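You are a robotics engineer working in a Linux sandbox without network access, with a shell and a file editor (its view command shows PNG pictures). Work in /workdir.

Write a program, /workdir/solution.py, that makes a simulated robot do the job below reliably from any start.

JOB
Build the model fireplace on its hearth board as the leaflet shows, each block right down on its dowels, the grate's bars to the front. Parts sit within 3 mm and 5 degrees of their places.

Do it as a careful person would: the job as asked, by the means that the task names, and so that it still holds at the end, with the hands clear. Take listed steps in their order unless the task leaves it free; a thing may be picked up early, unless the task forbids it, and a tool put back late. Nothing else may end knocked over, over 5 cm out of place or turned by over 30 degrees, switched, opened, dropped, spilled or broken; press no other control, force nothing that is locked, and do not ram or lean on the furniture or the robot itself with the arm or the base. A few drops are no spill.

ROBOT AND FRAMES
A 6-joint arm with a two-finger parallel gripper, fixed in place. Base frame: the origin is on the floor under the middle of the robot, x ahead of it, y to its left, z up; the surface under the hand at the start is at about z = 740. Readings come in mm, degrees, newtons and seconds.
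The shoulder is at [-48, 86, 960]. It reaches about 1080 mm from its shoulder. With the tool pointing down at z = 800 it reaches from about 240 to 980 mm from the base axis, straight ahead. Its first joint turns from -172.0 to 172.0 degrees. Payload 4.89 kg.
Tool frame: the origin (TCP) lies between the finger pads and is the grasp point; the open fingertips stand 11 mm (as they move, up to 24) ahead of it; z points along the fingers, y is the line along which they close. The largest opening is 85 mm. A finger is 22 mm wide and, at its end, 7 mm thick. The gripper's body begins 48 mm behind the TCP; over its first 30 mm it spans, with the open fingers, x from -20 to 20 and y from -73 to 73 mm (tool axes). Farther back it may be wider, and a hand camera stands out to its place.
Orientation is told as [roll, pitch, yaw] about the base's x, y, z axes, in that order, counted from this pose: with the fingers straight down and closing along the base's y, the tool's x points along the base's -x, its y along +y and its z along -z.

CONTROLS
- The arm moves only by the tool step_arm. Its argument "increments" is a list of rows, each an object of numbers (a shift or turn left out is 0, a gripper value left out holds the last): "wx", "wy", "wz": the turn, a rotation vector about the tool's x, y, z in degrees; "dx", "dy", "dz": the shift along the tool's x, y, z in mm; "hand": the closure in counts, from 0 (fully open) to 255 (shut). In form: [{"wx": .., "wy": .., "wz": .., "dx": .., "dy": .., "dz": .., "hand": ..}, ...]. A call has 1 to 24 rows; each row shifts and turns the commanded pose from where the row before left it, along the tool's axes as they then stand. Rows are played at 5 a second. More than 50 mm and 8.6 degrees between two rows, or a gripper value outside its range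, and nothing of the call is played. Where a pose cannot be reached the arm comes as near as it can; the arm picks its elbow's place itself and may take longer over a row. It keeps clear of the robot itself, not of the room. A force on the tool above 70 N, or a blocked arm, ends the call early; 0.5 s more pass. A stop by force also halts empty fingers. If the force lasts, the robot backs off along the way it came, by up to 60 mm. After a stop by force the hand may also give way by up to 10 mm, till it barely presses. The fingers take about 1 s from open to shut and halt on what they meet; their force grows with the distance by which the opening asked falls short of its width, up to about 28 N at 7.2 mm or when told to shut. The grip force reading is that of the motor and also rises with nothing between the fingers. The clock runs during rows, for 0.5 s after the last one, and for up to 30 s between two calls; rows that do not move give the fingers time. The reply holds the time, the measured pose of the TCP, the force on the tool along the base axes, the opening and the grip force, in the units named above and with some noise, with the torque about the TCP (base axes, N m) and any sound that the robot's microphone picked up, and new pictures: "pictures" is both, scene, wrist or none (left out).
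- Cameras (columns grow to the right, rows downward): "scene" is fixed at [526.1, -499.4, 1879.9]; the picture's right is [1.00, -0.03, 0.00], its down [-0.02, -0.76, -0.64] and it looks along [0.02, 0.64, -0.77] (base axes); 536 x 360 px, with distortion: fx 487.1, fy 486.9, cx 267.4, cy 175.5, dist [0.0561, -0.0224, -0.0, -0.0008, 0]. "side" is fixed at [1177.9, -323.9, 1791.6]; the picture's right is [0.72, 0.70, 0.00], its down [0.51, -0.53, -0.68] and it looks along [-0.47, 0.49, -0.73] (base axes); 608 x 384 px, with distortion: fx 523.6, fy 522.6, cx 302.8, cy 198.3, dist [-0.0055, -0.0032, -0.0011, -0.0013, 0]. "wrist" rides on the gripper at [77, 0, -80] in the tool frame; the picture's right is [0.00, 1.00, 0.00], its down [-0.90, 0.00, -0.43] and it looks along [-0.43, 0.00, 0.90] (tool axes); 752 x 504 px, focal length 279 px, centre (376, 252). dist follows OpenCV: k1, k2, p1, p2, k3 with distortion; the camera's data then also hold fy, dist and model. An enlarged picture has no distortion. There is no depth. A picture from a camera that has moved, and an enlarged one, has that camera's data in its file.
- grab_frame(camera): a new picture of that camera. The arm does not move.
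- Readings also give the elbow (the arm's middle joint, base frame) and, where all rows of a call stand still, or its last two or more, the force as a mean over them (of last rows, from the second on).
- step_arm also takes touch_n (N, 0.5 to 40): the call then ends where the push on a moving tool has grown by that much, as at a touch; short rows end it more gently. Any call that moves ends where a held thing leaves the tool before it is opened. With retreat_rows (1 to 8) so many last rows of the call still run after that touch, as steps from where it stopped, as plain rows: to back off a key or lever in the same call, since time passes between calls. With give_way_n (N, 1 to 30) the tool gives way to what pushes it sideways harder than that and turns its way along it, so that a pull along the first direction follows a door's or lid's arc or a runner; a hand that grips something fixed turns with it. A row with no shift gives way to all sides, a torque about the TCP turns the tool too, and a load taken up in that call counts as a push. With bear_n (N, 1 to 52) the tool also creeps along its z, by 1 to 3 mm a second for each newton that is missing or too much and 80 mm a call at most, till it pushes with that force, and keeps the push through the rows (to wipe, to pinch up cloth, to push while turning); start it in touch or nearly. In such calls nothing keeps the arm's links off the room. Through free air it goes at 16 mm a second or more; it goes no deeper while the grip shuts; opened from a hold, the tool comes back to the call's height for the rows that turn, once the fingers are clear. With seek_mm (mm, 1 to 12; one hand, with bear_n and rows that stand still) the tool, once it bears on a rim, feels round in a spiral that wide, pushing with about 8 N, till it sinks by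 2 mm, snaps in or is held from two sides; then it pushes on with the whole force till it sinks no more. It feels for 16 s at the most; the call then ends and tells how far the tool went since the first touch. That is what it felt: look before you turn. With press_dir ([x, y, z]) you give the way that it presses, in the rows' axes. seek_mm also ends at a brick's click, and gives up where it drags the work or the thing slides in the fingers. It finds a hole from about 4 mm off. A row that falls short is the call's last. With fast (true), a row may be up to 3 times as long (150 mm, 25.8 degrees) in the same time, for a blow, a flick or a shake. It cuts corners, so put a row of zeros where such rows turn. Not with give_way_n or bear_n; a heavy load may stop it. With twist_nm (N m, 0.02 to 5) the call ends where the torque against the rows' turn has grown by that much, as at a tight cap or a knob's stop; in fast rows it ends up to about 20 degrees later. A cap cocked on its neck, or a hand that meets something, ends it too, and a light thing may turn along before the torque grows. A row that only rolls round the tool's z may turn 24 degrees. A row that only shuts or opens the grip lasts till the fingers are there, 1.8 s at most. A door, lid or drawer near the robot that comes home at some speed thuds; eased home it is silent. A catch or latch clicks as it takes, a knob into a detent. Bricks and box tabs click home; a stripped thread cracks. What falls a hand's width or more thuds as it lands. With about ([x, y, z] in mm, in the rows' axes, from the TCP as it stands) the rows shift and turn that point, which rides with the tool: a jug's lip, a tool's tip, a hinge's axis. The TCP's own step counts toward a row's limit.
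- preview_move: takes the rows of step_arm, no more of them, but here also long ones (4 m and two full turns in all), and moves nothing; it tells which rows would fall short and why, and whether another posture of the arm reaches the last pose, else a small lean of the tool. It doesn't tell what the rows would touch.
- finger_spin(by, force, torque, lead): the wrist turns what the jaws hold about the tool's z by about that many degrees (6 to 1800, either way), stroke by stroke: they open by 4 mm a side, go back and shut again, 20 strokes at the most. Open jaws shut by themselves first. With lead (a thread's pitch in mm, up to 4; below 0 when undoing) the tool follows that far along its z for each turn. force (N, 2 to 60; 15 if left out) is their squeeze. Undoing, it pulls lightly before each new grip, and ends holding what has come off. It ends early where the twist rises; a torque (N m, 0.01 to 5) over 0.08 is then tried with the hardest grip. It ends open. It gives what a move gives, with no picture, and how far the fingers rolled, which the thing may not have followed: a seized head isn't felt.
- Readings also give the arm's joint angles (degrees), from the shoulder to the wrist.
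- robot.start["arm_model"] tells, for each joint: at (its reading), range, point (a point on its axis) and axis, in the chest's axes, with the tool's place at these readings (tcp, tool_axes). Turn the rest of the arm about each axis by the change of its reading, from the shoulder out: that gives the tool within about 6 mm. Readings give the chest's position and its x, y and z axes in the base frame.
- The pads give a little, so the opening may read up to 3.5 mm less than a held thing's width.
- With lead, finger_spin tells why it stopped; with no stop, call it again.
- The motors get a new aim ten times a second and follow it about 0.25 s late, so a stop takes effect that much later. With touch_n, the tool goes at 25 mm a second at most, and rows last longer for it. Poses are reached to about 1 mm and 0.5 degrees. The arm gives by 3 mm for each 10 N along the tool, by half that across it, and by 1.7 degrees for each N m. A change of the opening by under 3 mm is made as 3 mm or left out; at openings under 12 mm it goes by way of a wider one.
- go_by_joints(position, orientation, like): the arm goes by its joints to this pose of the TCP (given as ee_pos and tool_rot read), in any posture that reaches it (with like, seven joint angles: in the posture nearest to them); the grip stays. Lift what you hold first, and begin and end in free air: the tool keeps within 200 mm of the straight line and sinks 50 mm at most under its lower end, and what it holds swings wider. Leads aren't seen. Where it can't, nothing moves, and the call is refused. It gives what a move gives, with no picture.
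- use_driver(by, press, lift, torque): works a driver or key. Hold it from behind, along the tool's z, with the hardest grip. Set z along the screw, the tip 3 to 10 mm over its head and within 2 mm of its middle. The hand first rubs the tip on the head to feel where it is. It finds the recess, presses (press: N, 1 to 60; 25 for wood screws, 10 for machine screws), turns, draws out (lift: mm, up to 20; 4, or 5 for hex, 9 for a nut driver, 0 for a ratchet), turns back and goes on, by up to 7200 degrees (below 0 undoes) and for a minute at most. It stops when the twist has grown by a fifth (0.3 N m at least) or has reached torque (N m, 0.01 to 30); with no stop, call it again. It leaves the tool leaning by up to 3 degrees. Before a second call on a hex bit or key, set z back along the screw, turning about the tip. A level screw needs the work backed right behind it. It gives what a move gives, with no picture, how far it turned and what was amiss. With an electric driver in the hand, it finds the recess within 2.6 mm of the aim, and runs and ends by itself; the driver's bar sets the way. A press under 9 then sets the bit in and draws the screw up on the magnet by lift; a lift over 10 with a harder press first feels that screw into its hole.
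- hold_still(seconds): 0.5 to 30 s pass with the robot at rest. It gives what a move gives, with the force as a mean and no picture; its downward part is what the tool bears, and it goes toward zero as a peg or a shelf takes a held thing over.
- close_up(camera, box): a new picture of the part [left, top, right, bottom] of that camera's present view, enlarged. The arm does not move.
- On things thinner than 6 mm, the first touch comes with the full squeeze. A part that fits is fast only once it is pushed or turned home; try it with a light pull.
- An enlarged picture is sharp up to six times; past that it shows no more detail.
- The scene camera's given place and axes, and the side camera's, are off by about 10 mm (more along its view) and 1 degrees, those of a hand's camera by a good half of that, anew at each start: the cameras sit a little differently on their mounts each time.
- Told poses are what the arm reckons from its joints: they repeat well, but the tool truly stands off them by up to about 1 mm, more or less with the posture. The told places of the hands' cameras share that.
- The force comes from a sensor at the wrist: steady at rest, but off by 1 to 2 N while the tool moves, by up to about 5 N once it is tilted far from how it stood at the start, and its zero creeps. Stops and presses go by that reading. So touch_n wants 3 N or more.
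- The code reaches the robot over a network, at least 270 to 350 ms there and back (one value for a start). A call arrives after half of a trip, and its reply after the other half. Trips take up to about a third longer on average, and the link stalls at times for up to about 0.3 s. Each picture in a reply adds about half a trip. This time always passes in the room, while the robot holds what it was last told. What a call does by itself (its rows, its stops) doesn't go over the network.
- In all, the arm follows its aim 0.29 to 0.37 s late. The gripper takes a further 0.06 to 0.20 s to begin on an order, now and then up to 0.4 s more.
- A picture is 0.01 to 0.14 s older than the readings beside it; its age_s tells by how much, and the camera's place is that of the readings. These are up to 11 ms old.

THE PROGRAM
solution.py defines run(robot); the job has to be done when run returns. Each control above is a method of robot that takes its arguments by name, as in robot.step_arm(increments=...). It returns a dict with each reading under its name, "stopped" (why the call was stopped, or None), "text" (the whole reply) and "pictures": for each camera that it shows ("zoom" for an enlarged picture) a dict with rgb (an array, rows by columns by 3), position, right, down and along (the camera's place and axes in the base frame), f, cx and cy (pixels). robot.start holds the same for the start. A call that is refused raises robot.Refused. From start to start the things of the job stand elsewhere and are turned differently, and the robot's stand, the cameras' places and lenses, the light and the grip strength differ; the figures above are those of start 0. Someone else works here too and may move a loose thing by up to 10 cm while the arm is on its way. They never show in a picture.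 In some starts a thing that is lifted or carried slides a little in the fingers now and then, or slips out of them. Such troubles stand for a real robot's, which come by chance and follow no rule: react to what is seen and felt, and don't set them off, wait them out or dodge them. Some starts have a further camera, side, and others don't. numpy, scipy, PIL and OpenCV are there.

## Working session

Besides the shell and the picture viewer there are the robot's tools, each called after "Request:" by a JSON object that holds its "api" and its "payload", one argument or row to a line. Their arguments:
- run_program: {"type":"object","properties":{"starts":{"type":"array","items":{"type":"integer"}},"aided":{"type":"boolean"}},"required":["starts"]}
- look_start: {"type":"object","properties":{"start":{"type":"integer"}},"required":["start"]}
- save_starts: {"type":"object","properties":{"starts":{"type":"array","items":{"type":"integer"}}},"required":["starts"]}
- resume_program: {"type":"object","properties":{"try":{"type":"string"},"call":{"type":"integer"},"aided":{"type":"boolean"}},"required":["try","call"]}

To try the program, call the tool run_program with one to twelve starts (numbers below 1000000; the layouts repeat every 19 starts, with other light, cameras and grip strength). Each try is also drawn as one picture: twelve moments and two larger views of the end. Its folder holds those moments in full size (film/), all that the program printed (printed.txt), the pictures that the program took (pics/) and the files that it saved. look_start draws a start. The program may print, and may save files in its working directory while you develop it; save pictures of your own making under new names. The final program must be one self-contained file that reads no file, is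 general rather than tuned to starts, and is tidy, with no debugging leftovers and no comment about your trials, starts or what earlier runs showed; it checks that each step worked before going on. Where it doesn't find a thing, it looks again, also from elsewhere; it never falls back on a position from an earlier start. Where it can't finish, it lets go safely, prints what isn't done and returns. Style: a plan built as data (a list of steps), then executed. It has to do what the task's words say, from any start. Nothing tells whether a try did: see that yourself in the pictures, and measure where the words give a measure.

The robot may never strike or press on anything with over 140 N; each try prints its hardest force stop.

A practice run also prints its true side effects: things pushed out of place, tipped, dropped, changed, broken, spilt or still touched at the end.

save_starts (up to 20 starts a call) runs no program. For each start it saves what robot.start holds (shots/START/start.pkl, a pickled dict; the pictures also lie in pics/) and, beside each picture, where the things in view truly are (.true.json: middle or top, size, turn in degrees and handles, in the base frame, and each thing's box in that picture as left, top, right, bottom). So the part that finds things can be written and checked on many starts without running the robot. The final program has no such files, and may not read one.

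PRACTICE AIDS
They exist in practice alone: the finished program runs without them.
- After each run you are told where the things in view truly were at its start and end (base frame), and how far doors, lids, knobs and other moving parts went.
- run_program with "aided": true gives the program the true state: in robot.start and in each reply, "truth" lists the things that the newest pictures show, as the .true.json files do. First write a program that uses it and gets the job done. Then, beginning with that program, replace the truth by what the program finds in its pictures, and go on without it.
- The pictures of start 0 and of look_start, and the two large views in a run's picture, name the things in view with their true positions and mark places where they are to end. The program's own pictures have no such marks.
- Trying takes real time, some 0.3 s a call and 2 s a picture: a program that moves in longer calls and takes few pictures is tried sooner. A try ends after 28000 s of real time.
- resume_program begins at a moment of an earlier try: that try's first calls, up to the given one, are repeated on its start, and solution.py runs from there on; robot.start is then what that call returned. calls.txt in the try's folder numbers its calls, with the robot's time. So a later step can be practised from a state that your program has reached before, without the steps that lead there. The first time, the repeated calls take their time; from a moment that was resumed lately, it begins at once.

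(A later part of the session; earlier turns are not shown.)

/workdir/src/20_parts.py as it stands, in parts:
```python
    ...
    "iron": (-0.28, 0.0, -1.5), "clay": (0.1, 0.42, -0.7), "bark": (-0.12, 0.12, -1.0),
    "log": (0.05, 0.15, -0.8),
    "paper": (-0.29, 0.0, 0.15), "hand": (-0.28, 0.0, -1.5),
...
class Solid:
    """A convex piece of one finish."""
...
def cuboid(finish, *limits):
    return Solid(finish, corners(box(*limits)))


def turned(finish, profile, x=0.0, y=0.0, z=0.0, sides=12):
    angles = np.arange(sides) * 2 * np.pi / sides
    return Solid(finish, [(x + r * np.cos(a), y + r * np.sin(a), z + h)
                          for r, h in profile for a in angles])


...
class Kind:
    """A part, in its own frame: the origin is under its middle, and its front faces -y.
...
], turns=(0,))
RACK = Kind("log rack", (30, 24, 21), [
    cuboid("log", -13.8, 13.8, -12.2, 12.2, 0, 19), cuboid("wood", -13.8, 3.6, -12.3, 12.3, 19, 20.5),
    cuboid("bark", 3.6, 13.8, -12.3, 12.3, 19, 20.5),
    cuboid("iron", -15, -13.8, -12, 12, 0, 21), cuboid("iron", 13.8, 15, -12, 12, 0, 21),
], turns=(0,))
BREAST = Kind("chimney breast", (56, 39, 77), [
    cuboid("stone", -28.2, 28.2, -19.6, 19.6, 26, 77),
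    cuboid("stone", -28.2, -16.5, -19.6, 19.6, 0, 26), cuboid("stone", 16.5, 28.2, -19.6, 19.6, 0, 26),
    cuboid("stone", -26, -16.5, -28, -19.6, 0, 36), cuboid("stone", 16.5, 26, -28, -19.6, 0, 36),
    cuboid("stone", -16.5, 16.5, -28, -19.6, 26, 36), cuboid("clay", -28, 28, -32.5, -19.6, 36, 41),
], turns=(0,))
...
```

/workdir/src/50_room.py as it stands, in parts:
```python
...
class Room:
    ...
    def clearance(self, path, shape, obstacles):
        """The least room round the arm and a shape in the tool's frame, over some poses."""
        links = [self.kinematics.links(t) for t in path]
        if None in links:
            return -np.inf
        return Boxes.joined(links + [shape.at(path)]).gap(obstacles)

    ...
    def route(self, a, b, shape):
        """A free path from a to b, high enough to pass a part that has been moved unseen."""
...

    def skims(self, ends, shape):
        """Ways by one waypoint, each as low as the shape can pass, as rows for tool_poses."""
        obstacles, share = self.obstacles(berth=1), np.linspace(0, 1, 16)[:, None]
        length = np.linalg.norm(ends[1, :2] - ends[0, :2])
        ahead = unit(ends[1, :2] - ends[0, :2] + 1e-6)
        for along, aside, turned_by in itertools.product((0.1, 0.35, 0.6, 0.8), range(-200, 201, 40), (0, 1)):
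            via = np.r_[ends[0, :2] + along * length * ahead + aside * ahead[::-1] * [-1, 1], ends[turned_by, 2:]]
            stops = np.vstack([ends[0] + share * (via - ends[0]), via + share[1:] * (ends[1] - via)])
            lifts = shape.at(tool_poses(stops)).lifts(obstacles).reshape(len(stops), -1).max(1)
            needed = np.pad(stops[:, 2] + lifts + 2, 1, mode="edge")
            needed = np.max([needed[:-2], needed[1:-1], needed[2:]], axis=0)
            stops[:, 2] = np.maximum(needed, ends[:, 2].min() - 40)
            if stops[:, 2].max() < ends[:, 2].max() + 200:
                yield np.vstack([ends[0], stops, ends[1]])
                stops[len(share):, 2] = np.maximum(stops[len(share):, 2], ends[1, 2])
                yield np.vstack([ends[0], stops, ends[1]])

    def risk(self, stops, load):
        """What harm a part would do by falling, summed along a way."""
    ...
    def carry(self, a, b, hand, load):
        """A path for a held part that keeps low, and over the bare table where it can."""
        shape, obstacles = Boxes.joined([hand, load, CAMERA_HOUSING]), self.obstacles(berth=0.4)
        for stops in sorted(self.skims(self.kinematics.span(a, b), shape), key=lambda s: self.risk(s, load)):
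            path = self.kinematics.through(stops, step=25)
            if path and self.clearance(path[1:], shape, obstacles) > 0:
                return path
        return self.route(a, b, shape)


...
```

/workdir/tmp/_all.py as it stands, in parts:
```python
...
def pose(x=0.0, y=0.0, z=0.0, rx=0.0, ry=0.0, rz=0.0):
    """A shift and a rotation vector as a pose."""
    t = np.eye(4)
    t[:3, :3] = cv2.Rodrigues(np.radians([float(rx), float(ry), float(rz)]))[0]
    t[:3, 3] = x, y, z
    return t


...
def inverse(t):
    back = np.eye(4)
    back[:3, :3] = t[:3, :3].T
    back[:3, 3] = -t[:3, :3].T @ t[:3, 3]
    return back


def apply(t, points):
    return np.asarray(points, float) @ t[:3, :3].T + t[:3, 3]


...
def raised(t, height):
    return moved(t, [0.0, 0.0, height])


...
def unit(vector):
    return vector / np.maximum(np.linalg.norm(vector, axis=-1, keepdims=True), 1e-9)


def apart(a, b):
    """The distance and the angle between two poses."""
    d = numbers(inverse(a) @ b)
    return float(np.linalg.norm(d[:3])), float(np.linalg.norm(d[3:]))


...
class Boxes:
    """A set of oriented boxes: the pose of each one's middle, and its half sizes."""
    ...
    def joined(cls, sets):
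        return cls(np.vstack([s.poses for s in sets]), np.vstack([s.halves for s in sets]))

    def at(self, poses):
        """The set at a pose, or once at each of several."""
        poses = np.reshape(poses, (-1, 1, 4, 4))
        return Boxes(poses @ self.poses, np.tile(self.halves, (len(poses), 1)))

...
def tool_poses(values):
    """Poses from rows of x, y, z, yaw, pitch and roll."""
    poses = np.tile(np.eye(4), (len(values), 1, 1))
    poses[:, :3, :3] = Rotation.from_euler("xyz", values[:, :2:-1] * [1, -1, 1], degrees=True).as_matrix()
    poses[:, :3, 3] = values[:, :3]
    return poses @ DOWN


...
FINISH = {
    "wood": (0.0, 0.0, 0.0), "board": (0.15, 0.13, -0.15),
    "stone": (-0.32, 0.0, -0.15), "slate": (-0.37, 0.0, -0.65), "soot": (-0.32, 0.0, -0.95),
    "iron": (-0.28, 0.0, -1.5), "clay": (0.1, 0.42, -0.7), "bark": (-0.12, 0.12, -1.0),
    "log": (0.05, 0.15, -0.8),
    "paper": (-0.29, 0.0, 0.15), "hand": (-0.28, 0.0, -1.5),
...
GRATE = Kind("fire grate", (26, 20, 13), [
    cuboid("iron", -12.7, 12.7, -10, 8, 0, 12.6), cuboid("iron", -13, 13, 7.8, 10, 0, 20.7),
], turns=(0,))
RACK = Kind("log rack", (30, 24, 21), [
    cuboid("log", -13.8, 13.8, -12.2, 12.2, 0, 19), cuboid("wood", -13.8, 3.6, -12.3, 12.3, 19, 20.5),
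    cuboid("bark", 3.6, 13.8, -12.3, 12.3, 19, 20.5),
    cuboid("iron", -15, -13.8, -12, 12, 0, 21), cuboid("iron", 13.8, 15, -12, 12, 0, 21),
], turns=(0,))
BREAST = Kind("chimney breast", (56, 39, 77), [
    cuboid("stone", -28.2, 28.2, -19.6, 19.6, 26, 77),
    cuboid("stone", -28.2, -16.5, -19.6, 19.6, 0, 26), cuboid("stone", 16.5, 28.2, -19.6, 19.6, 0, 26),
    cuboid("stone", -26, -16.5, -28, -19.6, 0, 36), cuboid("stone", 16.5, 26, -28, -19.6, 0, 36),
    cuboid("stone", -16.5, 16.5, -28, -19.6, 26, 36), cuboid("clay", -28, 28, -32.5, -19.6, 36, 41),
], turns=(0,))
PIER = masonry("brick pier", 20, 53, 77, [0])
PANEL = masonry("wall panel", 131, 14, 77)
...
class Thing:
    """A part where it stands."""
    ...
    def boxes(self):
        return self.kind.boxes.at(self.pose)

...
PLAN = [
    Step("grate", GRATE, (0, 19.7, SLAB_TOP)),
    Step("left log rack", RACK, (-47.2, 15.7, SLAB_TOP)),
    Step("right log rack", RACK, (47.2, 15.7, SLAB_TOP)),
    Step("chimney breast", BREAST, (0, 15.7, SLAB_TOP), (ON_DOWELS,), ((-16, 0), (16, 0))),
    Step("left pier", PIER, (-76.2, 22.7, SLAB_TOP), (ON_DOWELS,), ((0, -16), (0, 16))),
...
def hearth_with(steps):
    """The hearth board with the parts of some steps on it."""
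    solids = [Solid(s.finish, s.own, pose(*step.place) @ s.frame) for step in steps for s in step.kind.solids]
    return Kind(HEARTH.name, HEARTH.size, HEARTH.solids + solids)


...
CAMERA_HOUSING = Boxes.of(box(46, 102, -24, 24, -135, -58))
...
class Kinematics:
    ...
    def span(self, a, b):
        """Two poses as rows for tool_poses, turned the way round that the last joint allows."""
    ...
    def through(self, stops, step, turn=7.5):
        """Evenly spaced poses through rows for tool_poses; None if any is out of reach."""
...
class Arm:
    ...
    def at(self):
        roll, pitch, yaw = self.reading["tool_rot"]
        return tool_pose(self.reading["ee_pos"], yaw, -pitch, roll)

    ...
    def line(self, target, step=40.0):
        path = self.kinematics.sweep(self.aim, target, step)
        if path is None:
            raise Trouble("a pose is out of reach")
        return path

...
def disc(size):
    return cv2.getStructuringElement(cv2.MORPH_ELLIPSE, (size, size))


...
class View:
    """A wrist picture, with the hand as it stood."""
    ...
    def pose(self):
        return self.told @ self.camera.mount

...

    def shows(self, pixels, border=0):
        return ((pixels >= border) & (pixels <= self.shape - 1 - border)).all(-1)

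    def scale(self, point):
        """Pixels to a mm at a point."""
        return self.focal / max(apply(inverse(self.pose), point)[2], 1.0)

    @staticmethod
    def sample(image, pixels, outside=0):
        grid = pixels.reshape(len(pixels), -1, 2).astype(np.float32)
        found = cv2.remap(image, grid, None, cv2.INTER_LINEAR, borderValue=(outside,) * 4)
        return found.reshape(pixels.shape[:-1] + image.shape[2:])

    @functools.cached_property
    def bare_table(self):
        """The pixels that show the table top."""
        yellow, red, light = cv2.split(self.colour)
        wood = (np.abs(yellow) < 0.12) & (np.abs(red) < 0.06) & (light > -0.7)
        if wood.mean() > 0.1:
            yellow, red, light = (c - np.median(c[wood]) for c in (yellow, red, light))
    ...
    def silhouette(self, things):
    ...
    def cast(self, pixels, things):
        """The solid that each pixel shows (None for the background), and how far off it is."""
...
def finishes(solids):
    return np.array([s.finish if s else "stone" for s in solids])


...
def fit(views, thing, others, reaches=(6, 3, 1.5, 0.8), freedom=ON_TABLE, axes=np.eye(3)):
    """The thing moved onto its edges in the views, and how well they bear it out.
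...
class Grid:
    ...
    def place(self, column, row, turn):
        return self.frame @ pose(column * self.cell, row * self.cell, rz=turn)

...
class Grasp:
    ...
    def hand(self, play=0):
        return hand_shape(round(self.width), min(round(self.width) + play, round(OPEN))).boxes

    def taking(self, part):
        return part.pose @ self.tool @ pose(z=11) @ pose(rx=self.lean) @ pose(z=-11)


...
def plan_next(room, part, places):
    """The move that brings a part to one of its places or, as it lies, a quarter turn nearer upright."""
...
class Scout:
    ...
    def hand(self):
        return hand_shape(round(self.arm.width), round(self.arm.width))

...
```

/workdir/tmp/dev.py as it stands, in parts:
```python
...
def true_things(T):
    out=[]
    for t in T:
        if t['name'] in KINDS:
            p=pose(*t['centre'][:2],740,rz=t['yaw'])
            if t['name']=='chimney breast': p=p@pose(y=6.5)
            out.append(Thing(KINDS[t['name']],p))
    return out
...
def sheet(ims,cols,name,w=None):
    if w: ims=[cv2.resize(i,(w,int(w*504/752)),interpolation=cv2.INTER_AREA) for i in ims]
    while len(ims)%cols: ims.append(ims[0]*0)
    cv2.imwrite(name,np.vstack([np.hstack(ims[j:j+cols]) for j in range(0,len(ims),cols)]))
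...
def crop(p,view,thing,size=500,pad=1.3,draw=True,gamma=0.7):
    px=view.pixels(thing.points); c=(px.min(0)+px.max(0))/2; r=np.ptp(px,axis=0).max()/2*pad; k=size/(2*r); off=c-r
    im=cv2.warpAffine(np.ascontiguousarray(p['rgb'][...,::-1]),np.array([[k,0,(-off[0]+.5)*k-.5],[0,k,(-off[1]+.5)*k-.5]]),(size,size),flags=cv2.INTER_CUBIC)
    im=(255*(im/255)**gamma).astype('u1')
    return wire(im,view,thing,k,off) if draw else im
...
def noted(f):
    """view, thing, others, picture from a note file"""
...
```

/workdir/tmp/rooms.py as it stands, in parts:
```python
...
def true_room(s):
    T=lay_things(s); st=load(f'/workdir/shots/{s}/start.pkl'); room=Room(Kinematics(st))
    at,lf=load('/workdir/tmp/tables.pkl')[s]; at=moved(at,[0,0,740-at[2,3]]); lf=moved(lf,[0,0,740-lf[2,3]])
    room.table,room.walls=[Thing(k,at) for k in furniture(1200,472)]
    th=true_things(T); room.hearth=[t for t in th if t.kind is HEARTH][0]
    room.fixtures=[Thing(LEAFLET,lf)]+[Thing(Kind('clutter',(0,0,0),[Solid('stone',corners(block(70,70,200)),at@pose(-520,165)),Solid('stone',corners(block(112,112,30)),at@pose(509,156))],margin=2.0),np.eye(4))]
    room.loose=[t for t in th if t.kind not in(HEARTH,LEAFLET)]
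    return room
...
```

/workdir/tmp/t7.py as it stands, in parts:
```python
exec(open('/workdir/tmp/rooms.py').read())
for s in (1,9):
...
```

```bash
cd /workdir && cat tmp/t6.py; cat tmp/t2.py; cat tmp/v1.py; ls runs/010_start6 | head -30; ls runs/010_start6/pics | head -30; head -20 runs/010_start6/calls.txt | cut -c1-150
```

```text
exec(open('/workdir/tmp/dev.py').read())
for d in sys.argv[1:]:
    out=[]
    for f in sorted(glob.glob(d+'/n*gripped.pkl')):
        n=int(f.split('/n')[-1][:3]); g=f'{d}/n{n+2:03d}_held.pkl'
        if not glob.glob(g): continue
        va,ta,_,da=noted(f); vb,tb,_,db=noted(g); t0=time.time()
        im=Imprint(va,ta); s,q=im.slide(vb); v=numbers(pose(z=-12)@s@pose(z=12))
        out.append(f'{n}{ta.kind.name.split()[-1][:4]} {q:.2f} {v[0]:.1f} {v[2]:.1f} {v[4]:.1f}')
    print(d[-7:],' | '.join(out),round(time.time()-t0,1))
exec(open('tmp/dev.py').read())
cams=load('tmp/cams.pkl'); maps=[]
for s in map(int,sys.argv[1:]):
    t0=time.time()
    d=f'runs/007_start{s}/'; cam=Camera(zoom=.996); cam.learn_wood([load(d+f'fan{j}.pkl') for j in range(3)])
    mk=lambda n:(lambda p:View(cam,p,Thing(hand_shape(85,85),p['at'])))(load(d+n+'.pkl'))
    F=[mk(f'fan{j}') for j in range(3)]; S=[mk(f'sur{j}') for j in range(7)]; T=true_things(load(d+'truth.pkl'))
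    table,walls=find_table(F,740); h=find_hearth(F,table)
    print('==',s,'table',numbers(table.pose)[[0,1,5]],np.array(table.kind.size),'hearth',numbers(inverse(T[0].pose)@h.pose)[[0,1,5]],round(time.time()-t0,1))
    tries=[]
    for turn in (0,180):
        c=copy.copy(cam)
        for v in F+S: v.camera=c
        tries.append((*calibrate(c,F+S,Thing(HEARTH,h.pose@pose(rz=turn)),[table],1e-3),c))
    print([round(t[1],2) for t in tries]); h,q,cam=max(tries,key=lambda t:t[1])
    for v in F+S: v.camera=cam
    if s in cams: print('cal',round(q,2),numbers(inverse(cams[s][0])@cam.mount),numbers(inverse(T[0].pose)@h.pose))
    if s in cams: cam.mount,cam.zoom=cams[s][:2]
    table,walls=find_table(S,h.pose[2,3]); print(numbers(table.pose)[[0,1,5]],np.array(table.kind.size),round(time.time()-t0,1))
    sv=Survey(F+S,[table,walls,h]); out=[]
    for kind in [LEAFLET,PANEL,BREAST,PIER,PIER,WIDE,SLIM,LINTEL,COPING,RACK,RACK,GRATE,POT]:
        t=sv.find(kind) if kind is not LEAFLET else sv.find_leaflet()
        if t is None: out.append(kind.name+' MISSING'); continue
        e=[numbers(inverse(u.pose)@t.pose) for u in T if u.kind is kind]
        e=min(e,key=lambda v:np.hypot(*v[:2])) if e else np.zeros(6)
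        a=0 if kind is POT else (e[5]+90)%180-90 if len(kind.turns)==2 else e[5]
        out.append(f'{kind.name.split()[-1]} {t.sure:.2f} {np.hypot(*e[:2]):.1f} {a:.0f}')
    print(' | '.join(out),round(time.time()-t0,1))
    im=cv2.applyColorMap(np.minimum(sv.heights*2,255).astype('u1'),cv2.COLORMAP_TURBO); im=cv2.resize(im,None,fx=1.6,fy=1.6,interpolation=cv2.INTER_NEAREST)
    for t in sv.known[2:]+sv.clutter():
        for so in t.kind.solids:
            cv2.polylines(im,[cv2.convexHull((apply(inverse(sv.grid.frame)@t.pose,so.points)[:,:2]*.8+.8).astype('i4'))],True,(255,0,255) if t.kind.name=='clutter' else (255,255,255),1)
    c=np.zeros((420,1000,3),'u1'); im=im[::-1][:420,:1000]; c[:im.shape[0],:im.shape[1]]=im; maps.append(c)
sheet(maps,2,'tmp/a.png')
exec(open('/workdir/tmp/dev.py').read())
ims=[]
for f in sys.argv[1:]:
    v,t,o,d=noted(f); ims.append(cropfit(d['picture'],v,t,o,440))
sheet(ims,3,'/workdir/tmp/o.png')
calls.txt
film
film.png
log.txt
n002_pre.pkl
n004_gripped.pkl
n005_hearth.pkl
n006_held.pkl
n009_placed.pkl
n011_pre.pkl
n013_gripped.pkl
n014_hearth.pkl
n015_held.pkl
n018_placed.pkl
n021_pre.pkl
n023_gripped.pkl
n024_hearth.pkl
n025_held.pkl
n028_placed.pkl
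n030_pre.pkl
n032_gripped.pkl
n033_hearth.pkl
n034_held.pkl
n037_placed.pkl
n039_pre.pkl
n041_gripped.pkl
n042_hearth.pkl
n043_held.pkl
n046_placed.pkl
n048_pre.pkl
000_scene.json
000_scene.png
000_side.json
000_side.png
000_wrist.json
000_wrist.png
003_zoom.json
003_zoom.png
006_zoom.json
006_zoom.png
008_zoom.json
008_zoom.png
011_zoom.json
011_zoom.png
013_zoom.json
013_zoom.png
016_zoom.json
016_zoom.png
020_zoom.json
020_zoom.png
022_zoom.json
022_zoom.png
025_zoom.json
025_zoom.png
027_zoom.json
027_zoom.png
030_zoom.json
030_zoom.png
032_zoom.json
032_zoom.png
1 1.0 s step_arm
2 2.4 s step_arm
3 2.7 s close_up
4 5.5 s step_arm
5 5.8 s close_up
6 8.6 s step_arm
7 8.9 s close_up
8 12.6 s step_arm
9 13.0 s close_up
10 15.7 s step_arm
11 16.0 s close_up
12 18.8 s step_arm
13 19.1 s close_up
14 25.0 s step_arm
15 26.2 s step_arm
16 26.5 s close_up
17 29.0 s step_arm
18 29.4 s close_up
19 32.3 s step_arm
20 32.6 s close_up
```

```bash
cd /workdir && python3 - <<'E'
p='src/50_room.py'; s=open(p).read()
s=s.replace('''    def skims(self, ends, shape):
        """Ways by one waypoint, each as low as the shape can pass, as rows for tool_poses."""
        obstacles, share = self.obstacles(berth=1), np.linspace(0, 1, 16)[:, None]
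''','''    @staticmethod
    def skims(ends, shape, obstacles):
        """Ways by one waypoint, each as low as the shape can pass, as rows for tool_poses."""
        share = np.linspace(0, 1, 16)[:, None]
''')
a=s.index("        shape, obstacles = Boxes.joined([hand, load, CAMERA_HOUSING])"); b=s.index("        return self.route(a, b, shape)")
s=s[:a]+'''        shape, ends = Boxes.joined([hand, load, CAMERA_HOUSING]), self.kinematics.span(a, b)
        for berth in (1, 0.5):
            ways = self.skims(ends, shape, self.obstacles(berth=berth))
            obstacles = self.obstacles(berth=0.4 * berth)
            for stops in sorted(ways, key=lambda way: self.risk(way, load)):
                path = self.kinematics.through(stops, step=25)
                if path and self.clearance(path[1:], shape, obstacles) > 0:
                    return path
'''+s[b:]
open(p,'w').write(s)
E
time python3 tmp/t4.py 1 9
cat > tmp/t8.py <<'E'
exec(open('/workdir/tmp/dev.py').read())
def mismatch(views, thing, others):
    errors=[]
    for view in views:
        pixels=np.argwhere(cv2.dilate(view.silhouette([thing]),disc(5)))[:, ::-1].astype(float)
        pixels=pixels[::1+len(pixels)//500]
        if len(pixels):
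            solids=view.cast(pixels,[thing]+others)[0]
            due=np.array([FINISH[n] for n in finishes(solids)])
            e=np.abs(View.sample(view.colour,pixels)-due)@[2,2,1]
            errors+=list(np.minimum(e,1.5)[finishes(solids)!='hand'])
    return np.mean(errors)
ims=[]
for f in sorted(glob.glob('runs/0[01][09]_*/n*_pre.pkl')):
    v,t,o,d=noted(f)
    if t.kind not in(RACK,GRATE): continue
    tr=min([u for u in true_things(d['truth']) if u.kind is t.kind],key=lambda u:apart(u.pose,t.pose)[0])
    out=[]
    for turn in (0,90,180,270):
        th,q=fit([v],Thing(t.kind,tr.pose@pose(rz=turn)),o); out.append(f'{q:.2f}/{mismatch([v],th,o):.2f}')
    print(f[5:22],t.kind.name,round(apart(tr.pose,t.pose)[1]),out)
    ims.append(crop(d['picture'],v,tr,220,draw=False))
sheet(ims,7,'tmp/o.png')
E
python3 tmp/t8.py
```

```text
1 13 8 ['wall panel:5.1 tilt-0 lean11 x48 ', 'wall panel high 392']
9 16 10 ['left pier high 206', 'wall panel:5.1 tilt-0 lean11 x48 ']
real	0m29.495s
user	0m27.242s
sys	0m2.440s
Traceback (most recent call last):
  File "/workdir/tmp/t8.py", line 17, in <module>
    tr=min([u for u in true_things(d['truth']) if u.kind is t.kind],key=lambda u:apart(u.pose,t.pose)[0])
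                                   ~^^^^^^^^^
KeyError: 'truth'
```

```bash
cd /workdir && sed -i "s#runs/0\[01\]\[09\]_#runs/010_#" tmp/t8.py && python3 tmp/t8.py
cat > tmp/t9.py <<'E'
exec(open('/workdir/tmp/rooms.py').read())
room=true_room(1); step=PLAN[6]; room.hearth=Thing(hearth_with(PLAN[:6]),room.hearth.pose)
room.loose=[p for p in room.loose if p.kind not in (GRATE,RACK,BREAST,PIER)]
part=[p for p in room.loose if p.kind is PANEL][0]; place=room.hearth.pose@pose(*step.place)
m=plan_next(room,part,[(0,place@pose(rz=t)) for t in (0,180)]); room.loose.remove(part)
A=raised(m.grasp.taking(part),m.lift); B=raised(m.target@m.grasp.tool,m.drop); print(m.lift,m.drop); T=inverse(room.table.pose)
ends=room.kinematics.span(A,B); print(ends, apply(T,ends[:,:3]))
load_=PANEL.boxes.at(inverse(m.grasp.tool)); shape=Boxes.joined([m.grasp.hand(),load_,CAMERA_HOUSING])
for berth in (1,.5):
    W=list(room.skims(ends,shape,room.obstacles(berth=berth))); print(berth,len(W))
    r=[]
    for w in W:
        path=room.kinematics.through(w,25); r.append(round(room.clearance(path[1:],shape,room.obstacles(berth=.4*berth))) if path else None)
    print(r)
E
python3 tmp/t9.py
```

```text
010_start0/n002_p fire grate 0 ['0.99/0.78', '0.57/0.92', '0.85/0.80', '0.42/0.95']
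010_start0/n011_p log rack 180 ['0.46/0.93', '0.14/1.03', '0.53/1.07', '0.18/1.03']
010_start0/n020_p log rack 1 ['0.78/0.95', '0.18/1.04', '0.69/1.08', '0.21/1.07']
010_start10/n002_ fire grate 0 ['0.97/0.78', '0.36/0.98', '0.63/0.83', '0.54/0.95']
010_start10/n012_ log rack 0 ['0.78/0.94', '0.19/1.08', '0.70/1.03', '0.19/1.05']
010_start10/n021_ log rack 0 ['0.76/0.80', '0.21/0.90', '0.67/0.89', '0.15/0.88']
010_start2/n002_p fire grate 0 ['0.80/0.87', '0.42/1.05', '0.65/0.88', '0.26/0.99']
010_start2/n011_p log rack 0 ['0.78/0.87', '0.17/0.98', '0.69/1.05', '0.20/1.04']
010_start2/n020_p log rack 0 ['0.84/0.86', '0.16/0.99', '0.70/0.99', '0.17/1.03']
010_start4/n002_p fire grate 0 ['0.98/0.85', '0.53/1.05', '0.82/0.87', '0.32/0.97']
010_start4/n011_p log rack 0 ['0.77/0.80', '0.22/0.97', '0.65/0.98', '0.19/0.91']
010_start4/n020_p log rack 180 ['0.56/0.83', '0.22/1.05', '0.54/0.99', '0.14/1.00']
010_start5/n002_p fire grate 0 ['0.96/0.88', '0.42/1.00', '0.84/0.91', '0.54/0.99']
010_start5/n011_p log rack 0 ['0.63/1.12', '0.17/1.17', '0.55/1.06', '0.21/1.14']
010_start5/n020_p log rack 180 ['0.62/1.02', '0.20/1.08', '0.78/1.16', '0.21/1.16']
010_start6/n002_p fire grate 1 ['0.97/0.76', '0.54/0.90', '0.80/0.80', '0.41/0.97']
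010_start6/n011_p log rack 0 ['0.73/0.86', '0.18/0.95', '0.61/0.97', '0.20/0.92']
010_start6/n021_p log rack 0 ['0.91/0.82', '0.18/0.97', '0.70/0.91', '0.14/0.93']
46.47764832083738 101.00000192234128
[[546.92 557.56 861.51 138.    -0.   -11.  ]
 [620.57 286.48 953.23 138.     0.    -0.  ]] [[-330.01  187.1   121.51]
 [ -83.93   51.64  213.23]]
1 120
[4, 4, 4, 4, 4, 4, 4, 4, 4, 4, 4, 4, 4, 4, 4, 4, 4, 4, 4, 4, 4, 4, 4, 4, 4, 4, 4, 4, 4, 4, 4, 4, 4, 4, 4, 4, 4, 4, 4, 4, 4, 4, 4, 4, 4, 4, 4, 4, 4, 4, 4, 4, 4, 4, 4, 4, 4, 4, 4, 4, 4, 4, 4, 4, 4, 4, 4, 4, 4, 4, 4, 4, 4, 4, 4, 4, 4, 4, 4, 4, 4, 4, 4, 4, 4, 4, 4, 4, 4, 4, 4, 4, 4, 4, 4, 4, 4, 4, 4, 4, 4, 4, 4, 4, 4, 4, 4, 4, 4, 4, 4, 4, 4, 4, 4, 4, 4, 4, -6, -6]
0.5 120
[6, 7, 6, 7, 7, 7, 7, 6, 7, 7, 6, 6, 2, 7, 3, 7, 5, 5, 5, 5, 6, 6, 6, 6, 7, 7, 6, 6, 5, 5, 5, 5, 6, 6, 6, 6, 6, 6, 6, 6, 7, 7, 7, 7, 6, 7, 7, 7, 6, 6, 7, 7, 6, 6, 6, 6, 7, 7, 7, 7, 6, 7, 6, 6, 7, 7, 5, 6, 6, 7, 6, 7, 7, 7, 6, 7, 7, 7, 6, 7, 7, 7, 5, 3, 6, 7, 4, 4, 6, 7, 6, 6, 6, 7, 6, 7, 6, 7, 5, 4, 6, 7, 5, 6, 7, 7, 6, 7, 6, 7, 6, 6, 7, 7, 7, 7, 7, 7, -8, -8]
```

View /workdir/tmp/o.png

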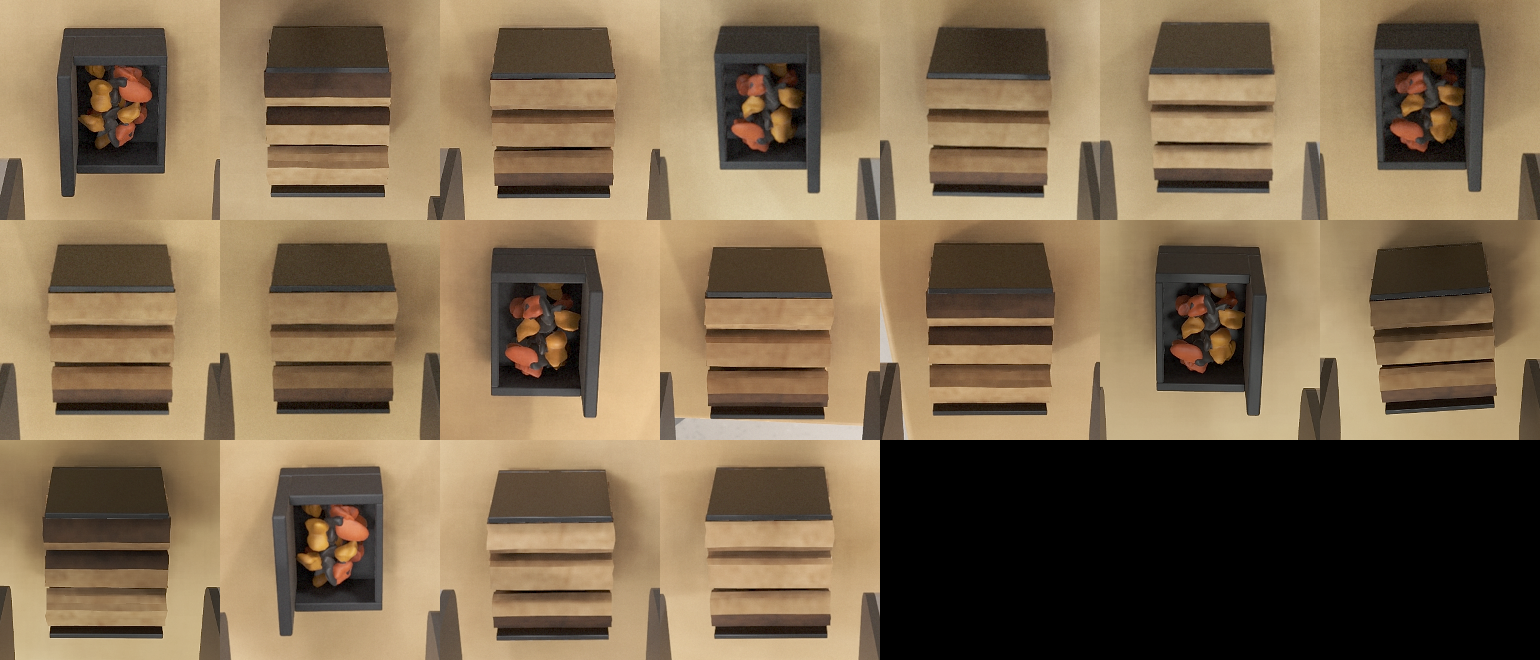

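```bash
cd /workdir && cat > tmp/t10.py <<'E'
exec(open('/workdir/tmp/dev.py').read())
ims=[]; best=[]
for f in sorted(glob.glob('runs/010_start[046]/n*_placed.pkl')+glob.glob('runs/010_start[046]/n*_hearth.pkl')+glob.glob('runs/010_start[046]/n*_pre.pkl')):
    v,t,o,d=noted(f)
    for u in d['truth']:
        if u['name']=='log rack' and u['tilt']<1:
            th=Thing(RACK,pose(*u['centre'][:2],777 if u['centre'][2]>770 else 740,rz=u['yaw']))
            c=apply(inverse(th.pose),v.pose[:3,3]); 
            if v.shows(v.pixels(th.points),2).all() and (finishes(v.cast(v.pixels(th.middle)[None],[th]+[x for x in o if x.kind is not RACK]+([t] if t.kind is not RACK else []))[0])[0] in('wood','log','bark','iron')):
                best.append((v.scale(th.middle)*abs(unit(c)[1]),f,th))
best.sort(key=lambda b:-b[0])
for q,f,th in best[:6]:
    v,t,o,d=noted(f); y=np.sign(apply(inverse(th.pose),v.pose[:3,3])[1])*12
    X,Z=np.meshgrid(np.arange(-20,20,.08),np.arange(28,-4,-.08)); P=v.pixels(apply(th.pose,np.stack([X,X*0+y,Z],-1))).astype('f4')
    im=cv2.remap(np.ascontiguousarray(d['picture']['rgb'][...,::-1]),P,None,cv2.INTER_CUBIC); im=(255*(im/255)**.6).astype('u1')
    for x in range(-15,16,5): cv2.line(im,(int((x+20)/.08),0),(int((x+20)/.08),12),(255,0,0))
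    for z in range(0,26,5): cv2.line(im,(0,int((28-z)/.08)),(12,int((28-z)/.08)),(255,0,0))
    ims.append(im); print(round(q,1),f,y)
sheet(ims,3,'tmp/o.png')
E
python3 tmp/t10.py
```

```text
1.6 runs/010_start6/n037_placed.pkl 12.0
1.6 runs/010_start6/n037_placed.pkl 12.0
1.5 runs/010_start0/n036_placed.pkl 12.0
1.5 runs/010_start0/n036_placed.pkl -12.0
1.5 runs/010_start6/n046_placed.pkl 12.0
1.5 runs/010_start4/n036_placed.pkl -12.0
```

View /workdir/tmp/o.png

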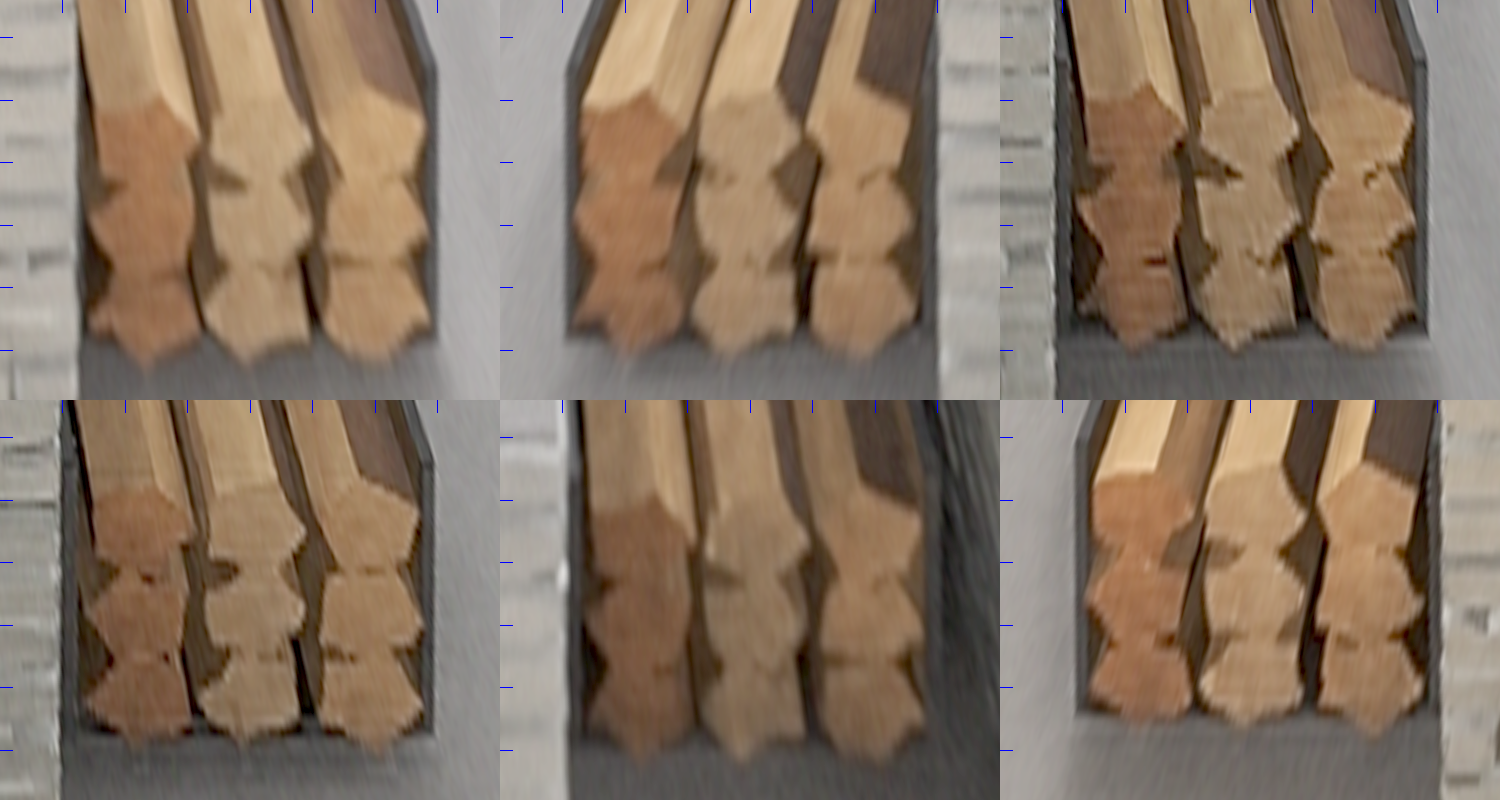

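```bash
cd /workdir && python3 - <<'E'
p='src/20_parts.py'; s=open(p).read()
a=s.index('RACK = Kind('); b=s.index('BREAST = Kind(')
s=s[:a]+'''RACK = Kind("log rack", (30, 24, 21), [
    cuboid("iron", -15, -13.9, -12, 12, 0, 22.3), cuboid("iron", 13.9, 15, -12, 12, 0, 22.3),
    cuboid("bark", -13.9, 13.9, -11.8, 11.8, 0, 17.5),
    prism("bark", [(2.3, 21.1), (4.7, 17.5), (2.3, 17.5)], 12.1),
    prism("bark", [(8.6, 21.4), (13.5, 19.7), (13.5, 17.5), (8.6, 17.5)], 12.1),
    prism("log", [(-13.2, 0), (-4.6, 0), (-4.6, 17.5), (-7, 20.7), (-12.8, 19.6)], 12.3),
    prism("log", [(-3.8, 0), (4.2, 0), (4.2, 17.5), (2.2, 21), (-2.5, 20.4), (-3.8, 17)], 12.3),
    prism("log", [(5.4, 0), (13.2, 0), (13.2, 19.4), (8.5, 21.3), (5.2, 18.5)], 12.3),
], turns=(0,))
'''+s[b:]
s=s.replace('''def turned(''','''def prism(finish, profile, half_width):
    return Solid(finish, [(x, y, z) for x, z in profile for y in (-half_width, half_width)])


def turned(''')
s=s.replace('"log": (0.05, 0.15, -0.8)','"log": (0.02, 0.06, -0.2)')
open(p,'w').write(s)
p='src/50_room.py'; s=open(p).read()
a=s.index("        for berth in (1, 0.5):\n            ways = self.skims"); b=s.index("        return self.route(a, b, shape)")
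s=s[:a]+'''        ways = [(self.risk(stops, load) / berth ** 0.5, stops, berth) for berth in (1, 0.5)
                for stops in self.skims(ends, shape, self.obstacles(berth=berth))]
        for _, stops, berth in sorted(ways, key=lambda way: way[0]):
            path = self.kinematics.through(stops, step=25)
            if path and self.clearance(path[1:], shape, self.obstacles(berth=0.4 * berth)) > 0:
                return path
'''+s[b:]
open(p,'w').write(s)
E
python3 tmp/t8.py | grep rack; python3 tmp/t4.py 1 9;  python3 tmp/t2.py 0 1 3 6 7 9 11 17 | grep -o 'rack.*'
```

```text
010_start0/n011_p log rack 180 ['0.83/0.78', '0.12/1.05', '0.65/0.97', '0.14/1.07']
010_start0/n020_p log rack 1 ['0.97/0.86', '0.13/1.01', '0.76/0.96', '0.12/1.06']
010_start10/n012_ log rack 0 ['0.94/0.81', '0.08/1.00', '0.68/0.92', '0.09/0.93']
010_start10/n021_ log rack 0 ['0.96/0.61', '0.12/0.92', '0.69/0.77', '0.07/0.90']
010_start2/n011_p log rack 0 ['0.99/0.75', '0.10/0.95', '0.64/0.93', '0.09/0.94']
010_start2/n020_p log rack 0 ['0.98/0.79', '0.09/1.02', '0.64/0.88', '0.12/0.99']
010_start4/n011_p log rack 0 ['0.99/0.69', '0.13/0.90', '0.67/0.86', '0.09/0.94']
010_start4/n020_p log rack 180 ['0.99/0.71', '0.09/1.00', '0.73/0.92', '0.13/0.98']
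010_start5/n011_p log rack 0 ['0.83/1.03', '0.17/1.12', '0.60/1.00', '0.12/1.12']
010_start5/n020_p log rack 180 ['0.95/0.88', '0.18/1.14', '0.71/1.06', '0.22/1.14']
010_start6/n011_p log rack 0 ['0.88/0.72', '0.07/0.93', '0.61/0.84', '0.12/0.88']
010_start6/n021_p log rack 0 ['0.93/0.63', '0.12/0.93', '0.65/0.78', '0.16/0.81']
1 25 19 ['wall panel:5.1 tilt-0 lean11 x48 ']
9 28 21 ['left pier high 206', 'wall panel:5.1 tilt-0 lean11 x48 ']
rack 0.80 1.3 -0 | rack 0.75 0.9 -1 | grate 0.92 1.4 0 | pot 0.98 1.2 0 9.7
rack 0.74 1.0 0 | rack 0.73 0.5 -1 | grate 0.93 1.3 0 | pot 0.94 0.6 0 7.2
rack 0.88 0.8 0 | rack 0.74 0.8 1 | grate 0.80 0.4 1 | pot 0.94 0.1 0 6.7
rack 0.87 1.3 -1 | rack 0.70 0.3 0 | grate 0.86 0.4 0 | pot 0.90 0.5 0 6.3
rack 0.83 0.2 0 | rack 0.80 0.3 0 | grate 0.98 0.1 -0 | chimney pot MISSING 7.0
rack 0.85 0.3 -0 | rack 0.71 0.3 1 | grate 0.94 0.4 0 | pot 1.00 0.8 0 8.6
rack 0.80 1.1 -0 | rack 0.70 0.6 -0 | grate 0.90 0.9 -0 | pot 0.87 0.6 0 9.6
rack 0.92 0.4 -0 | rack 0.77 0.9 0 | grate 0.80 0.9 1 | pot 0.95 1.2 0 9.4
```

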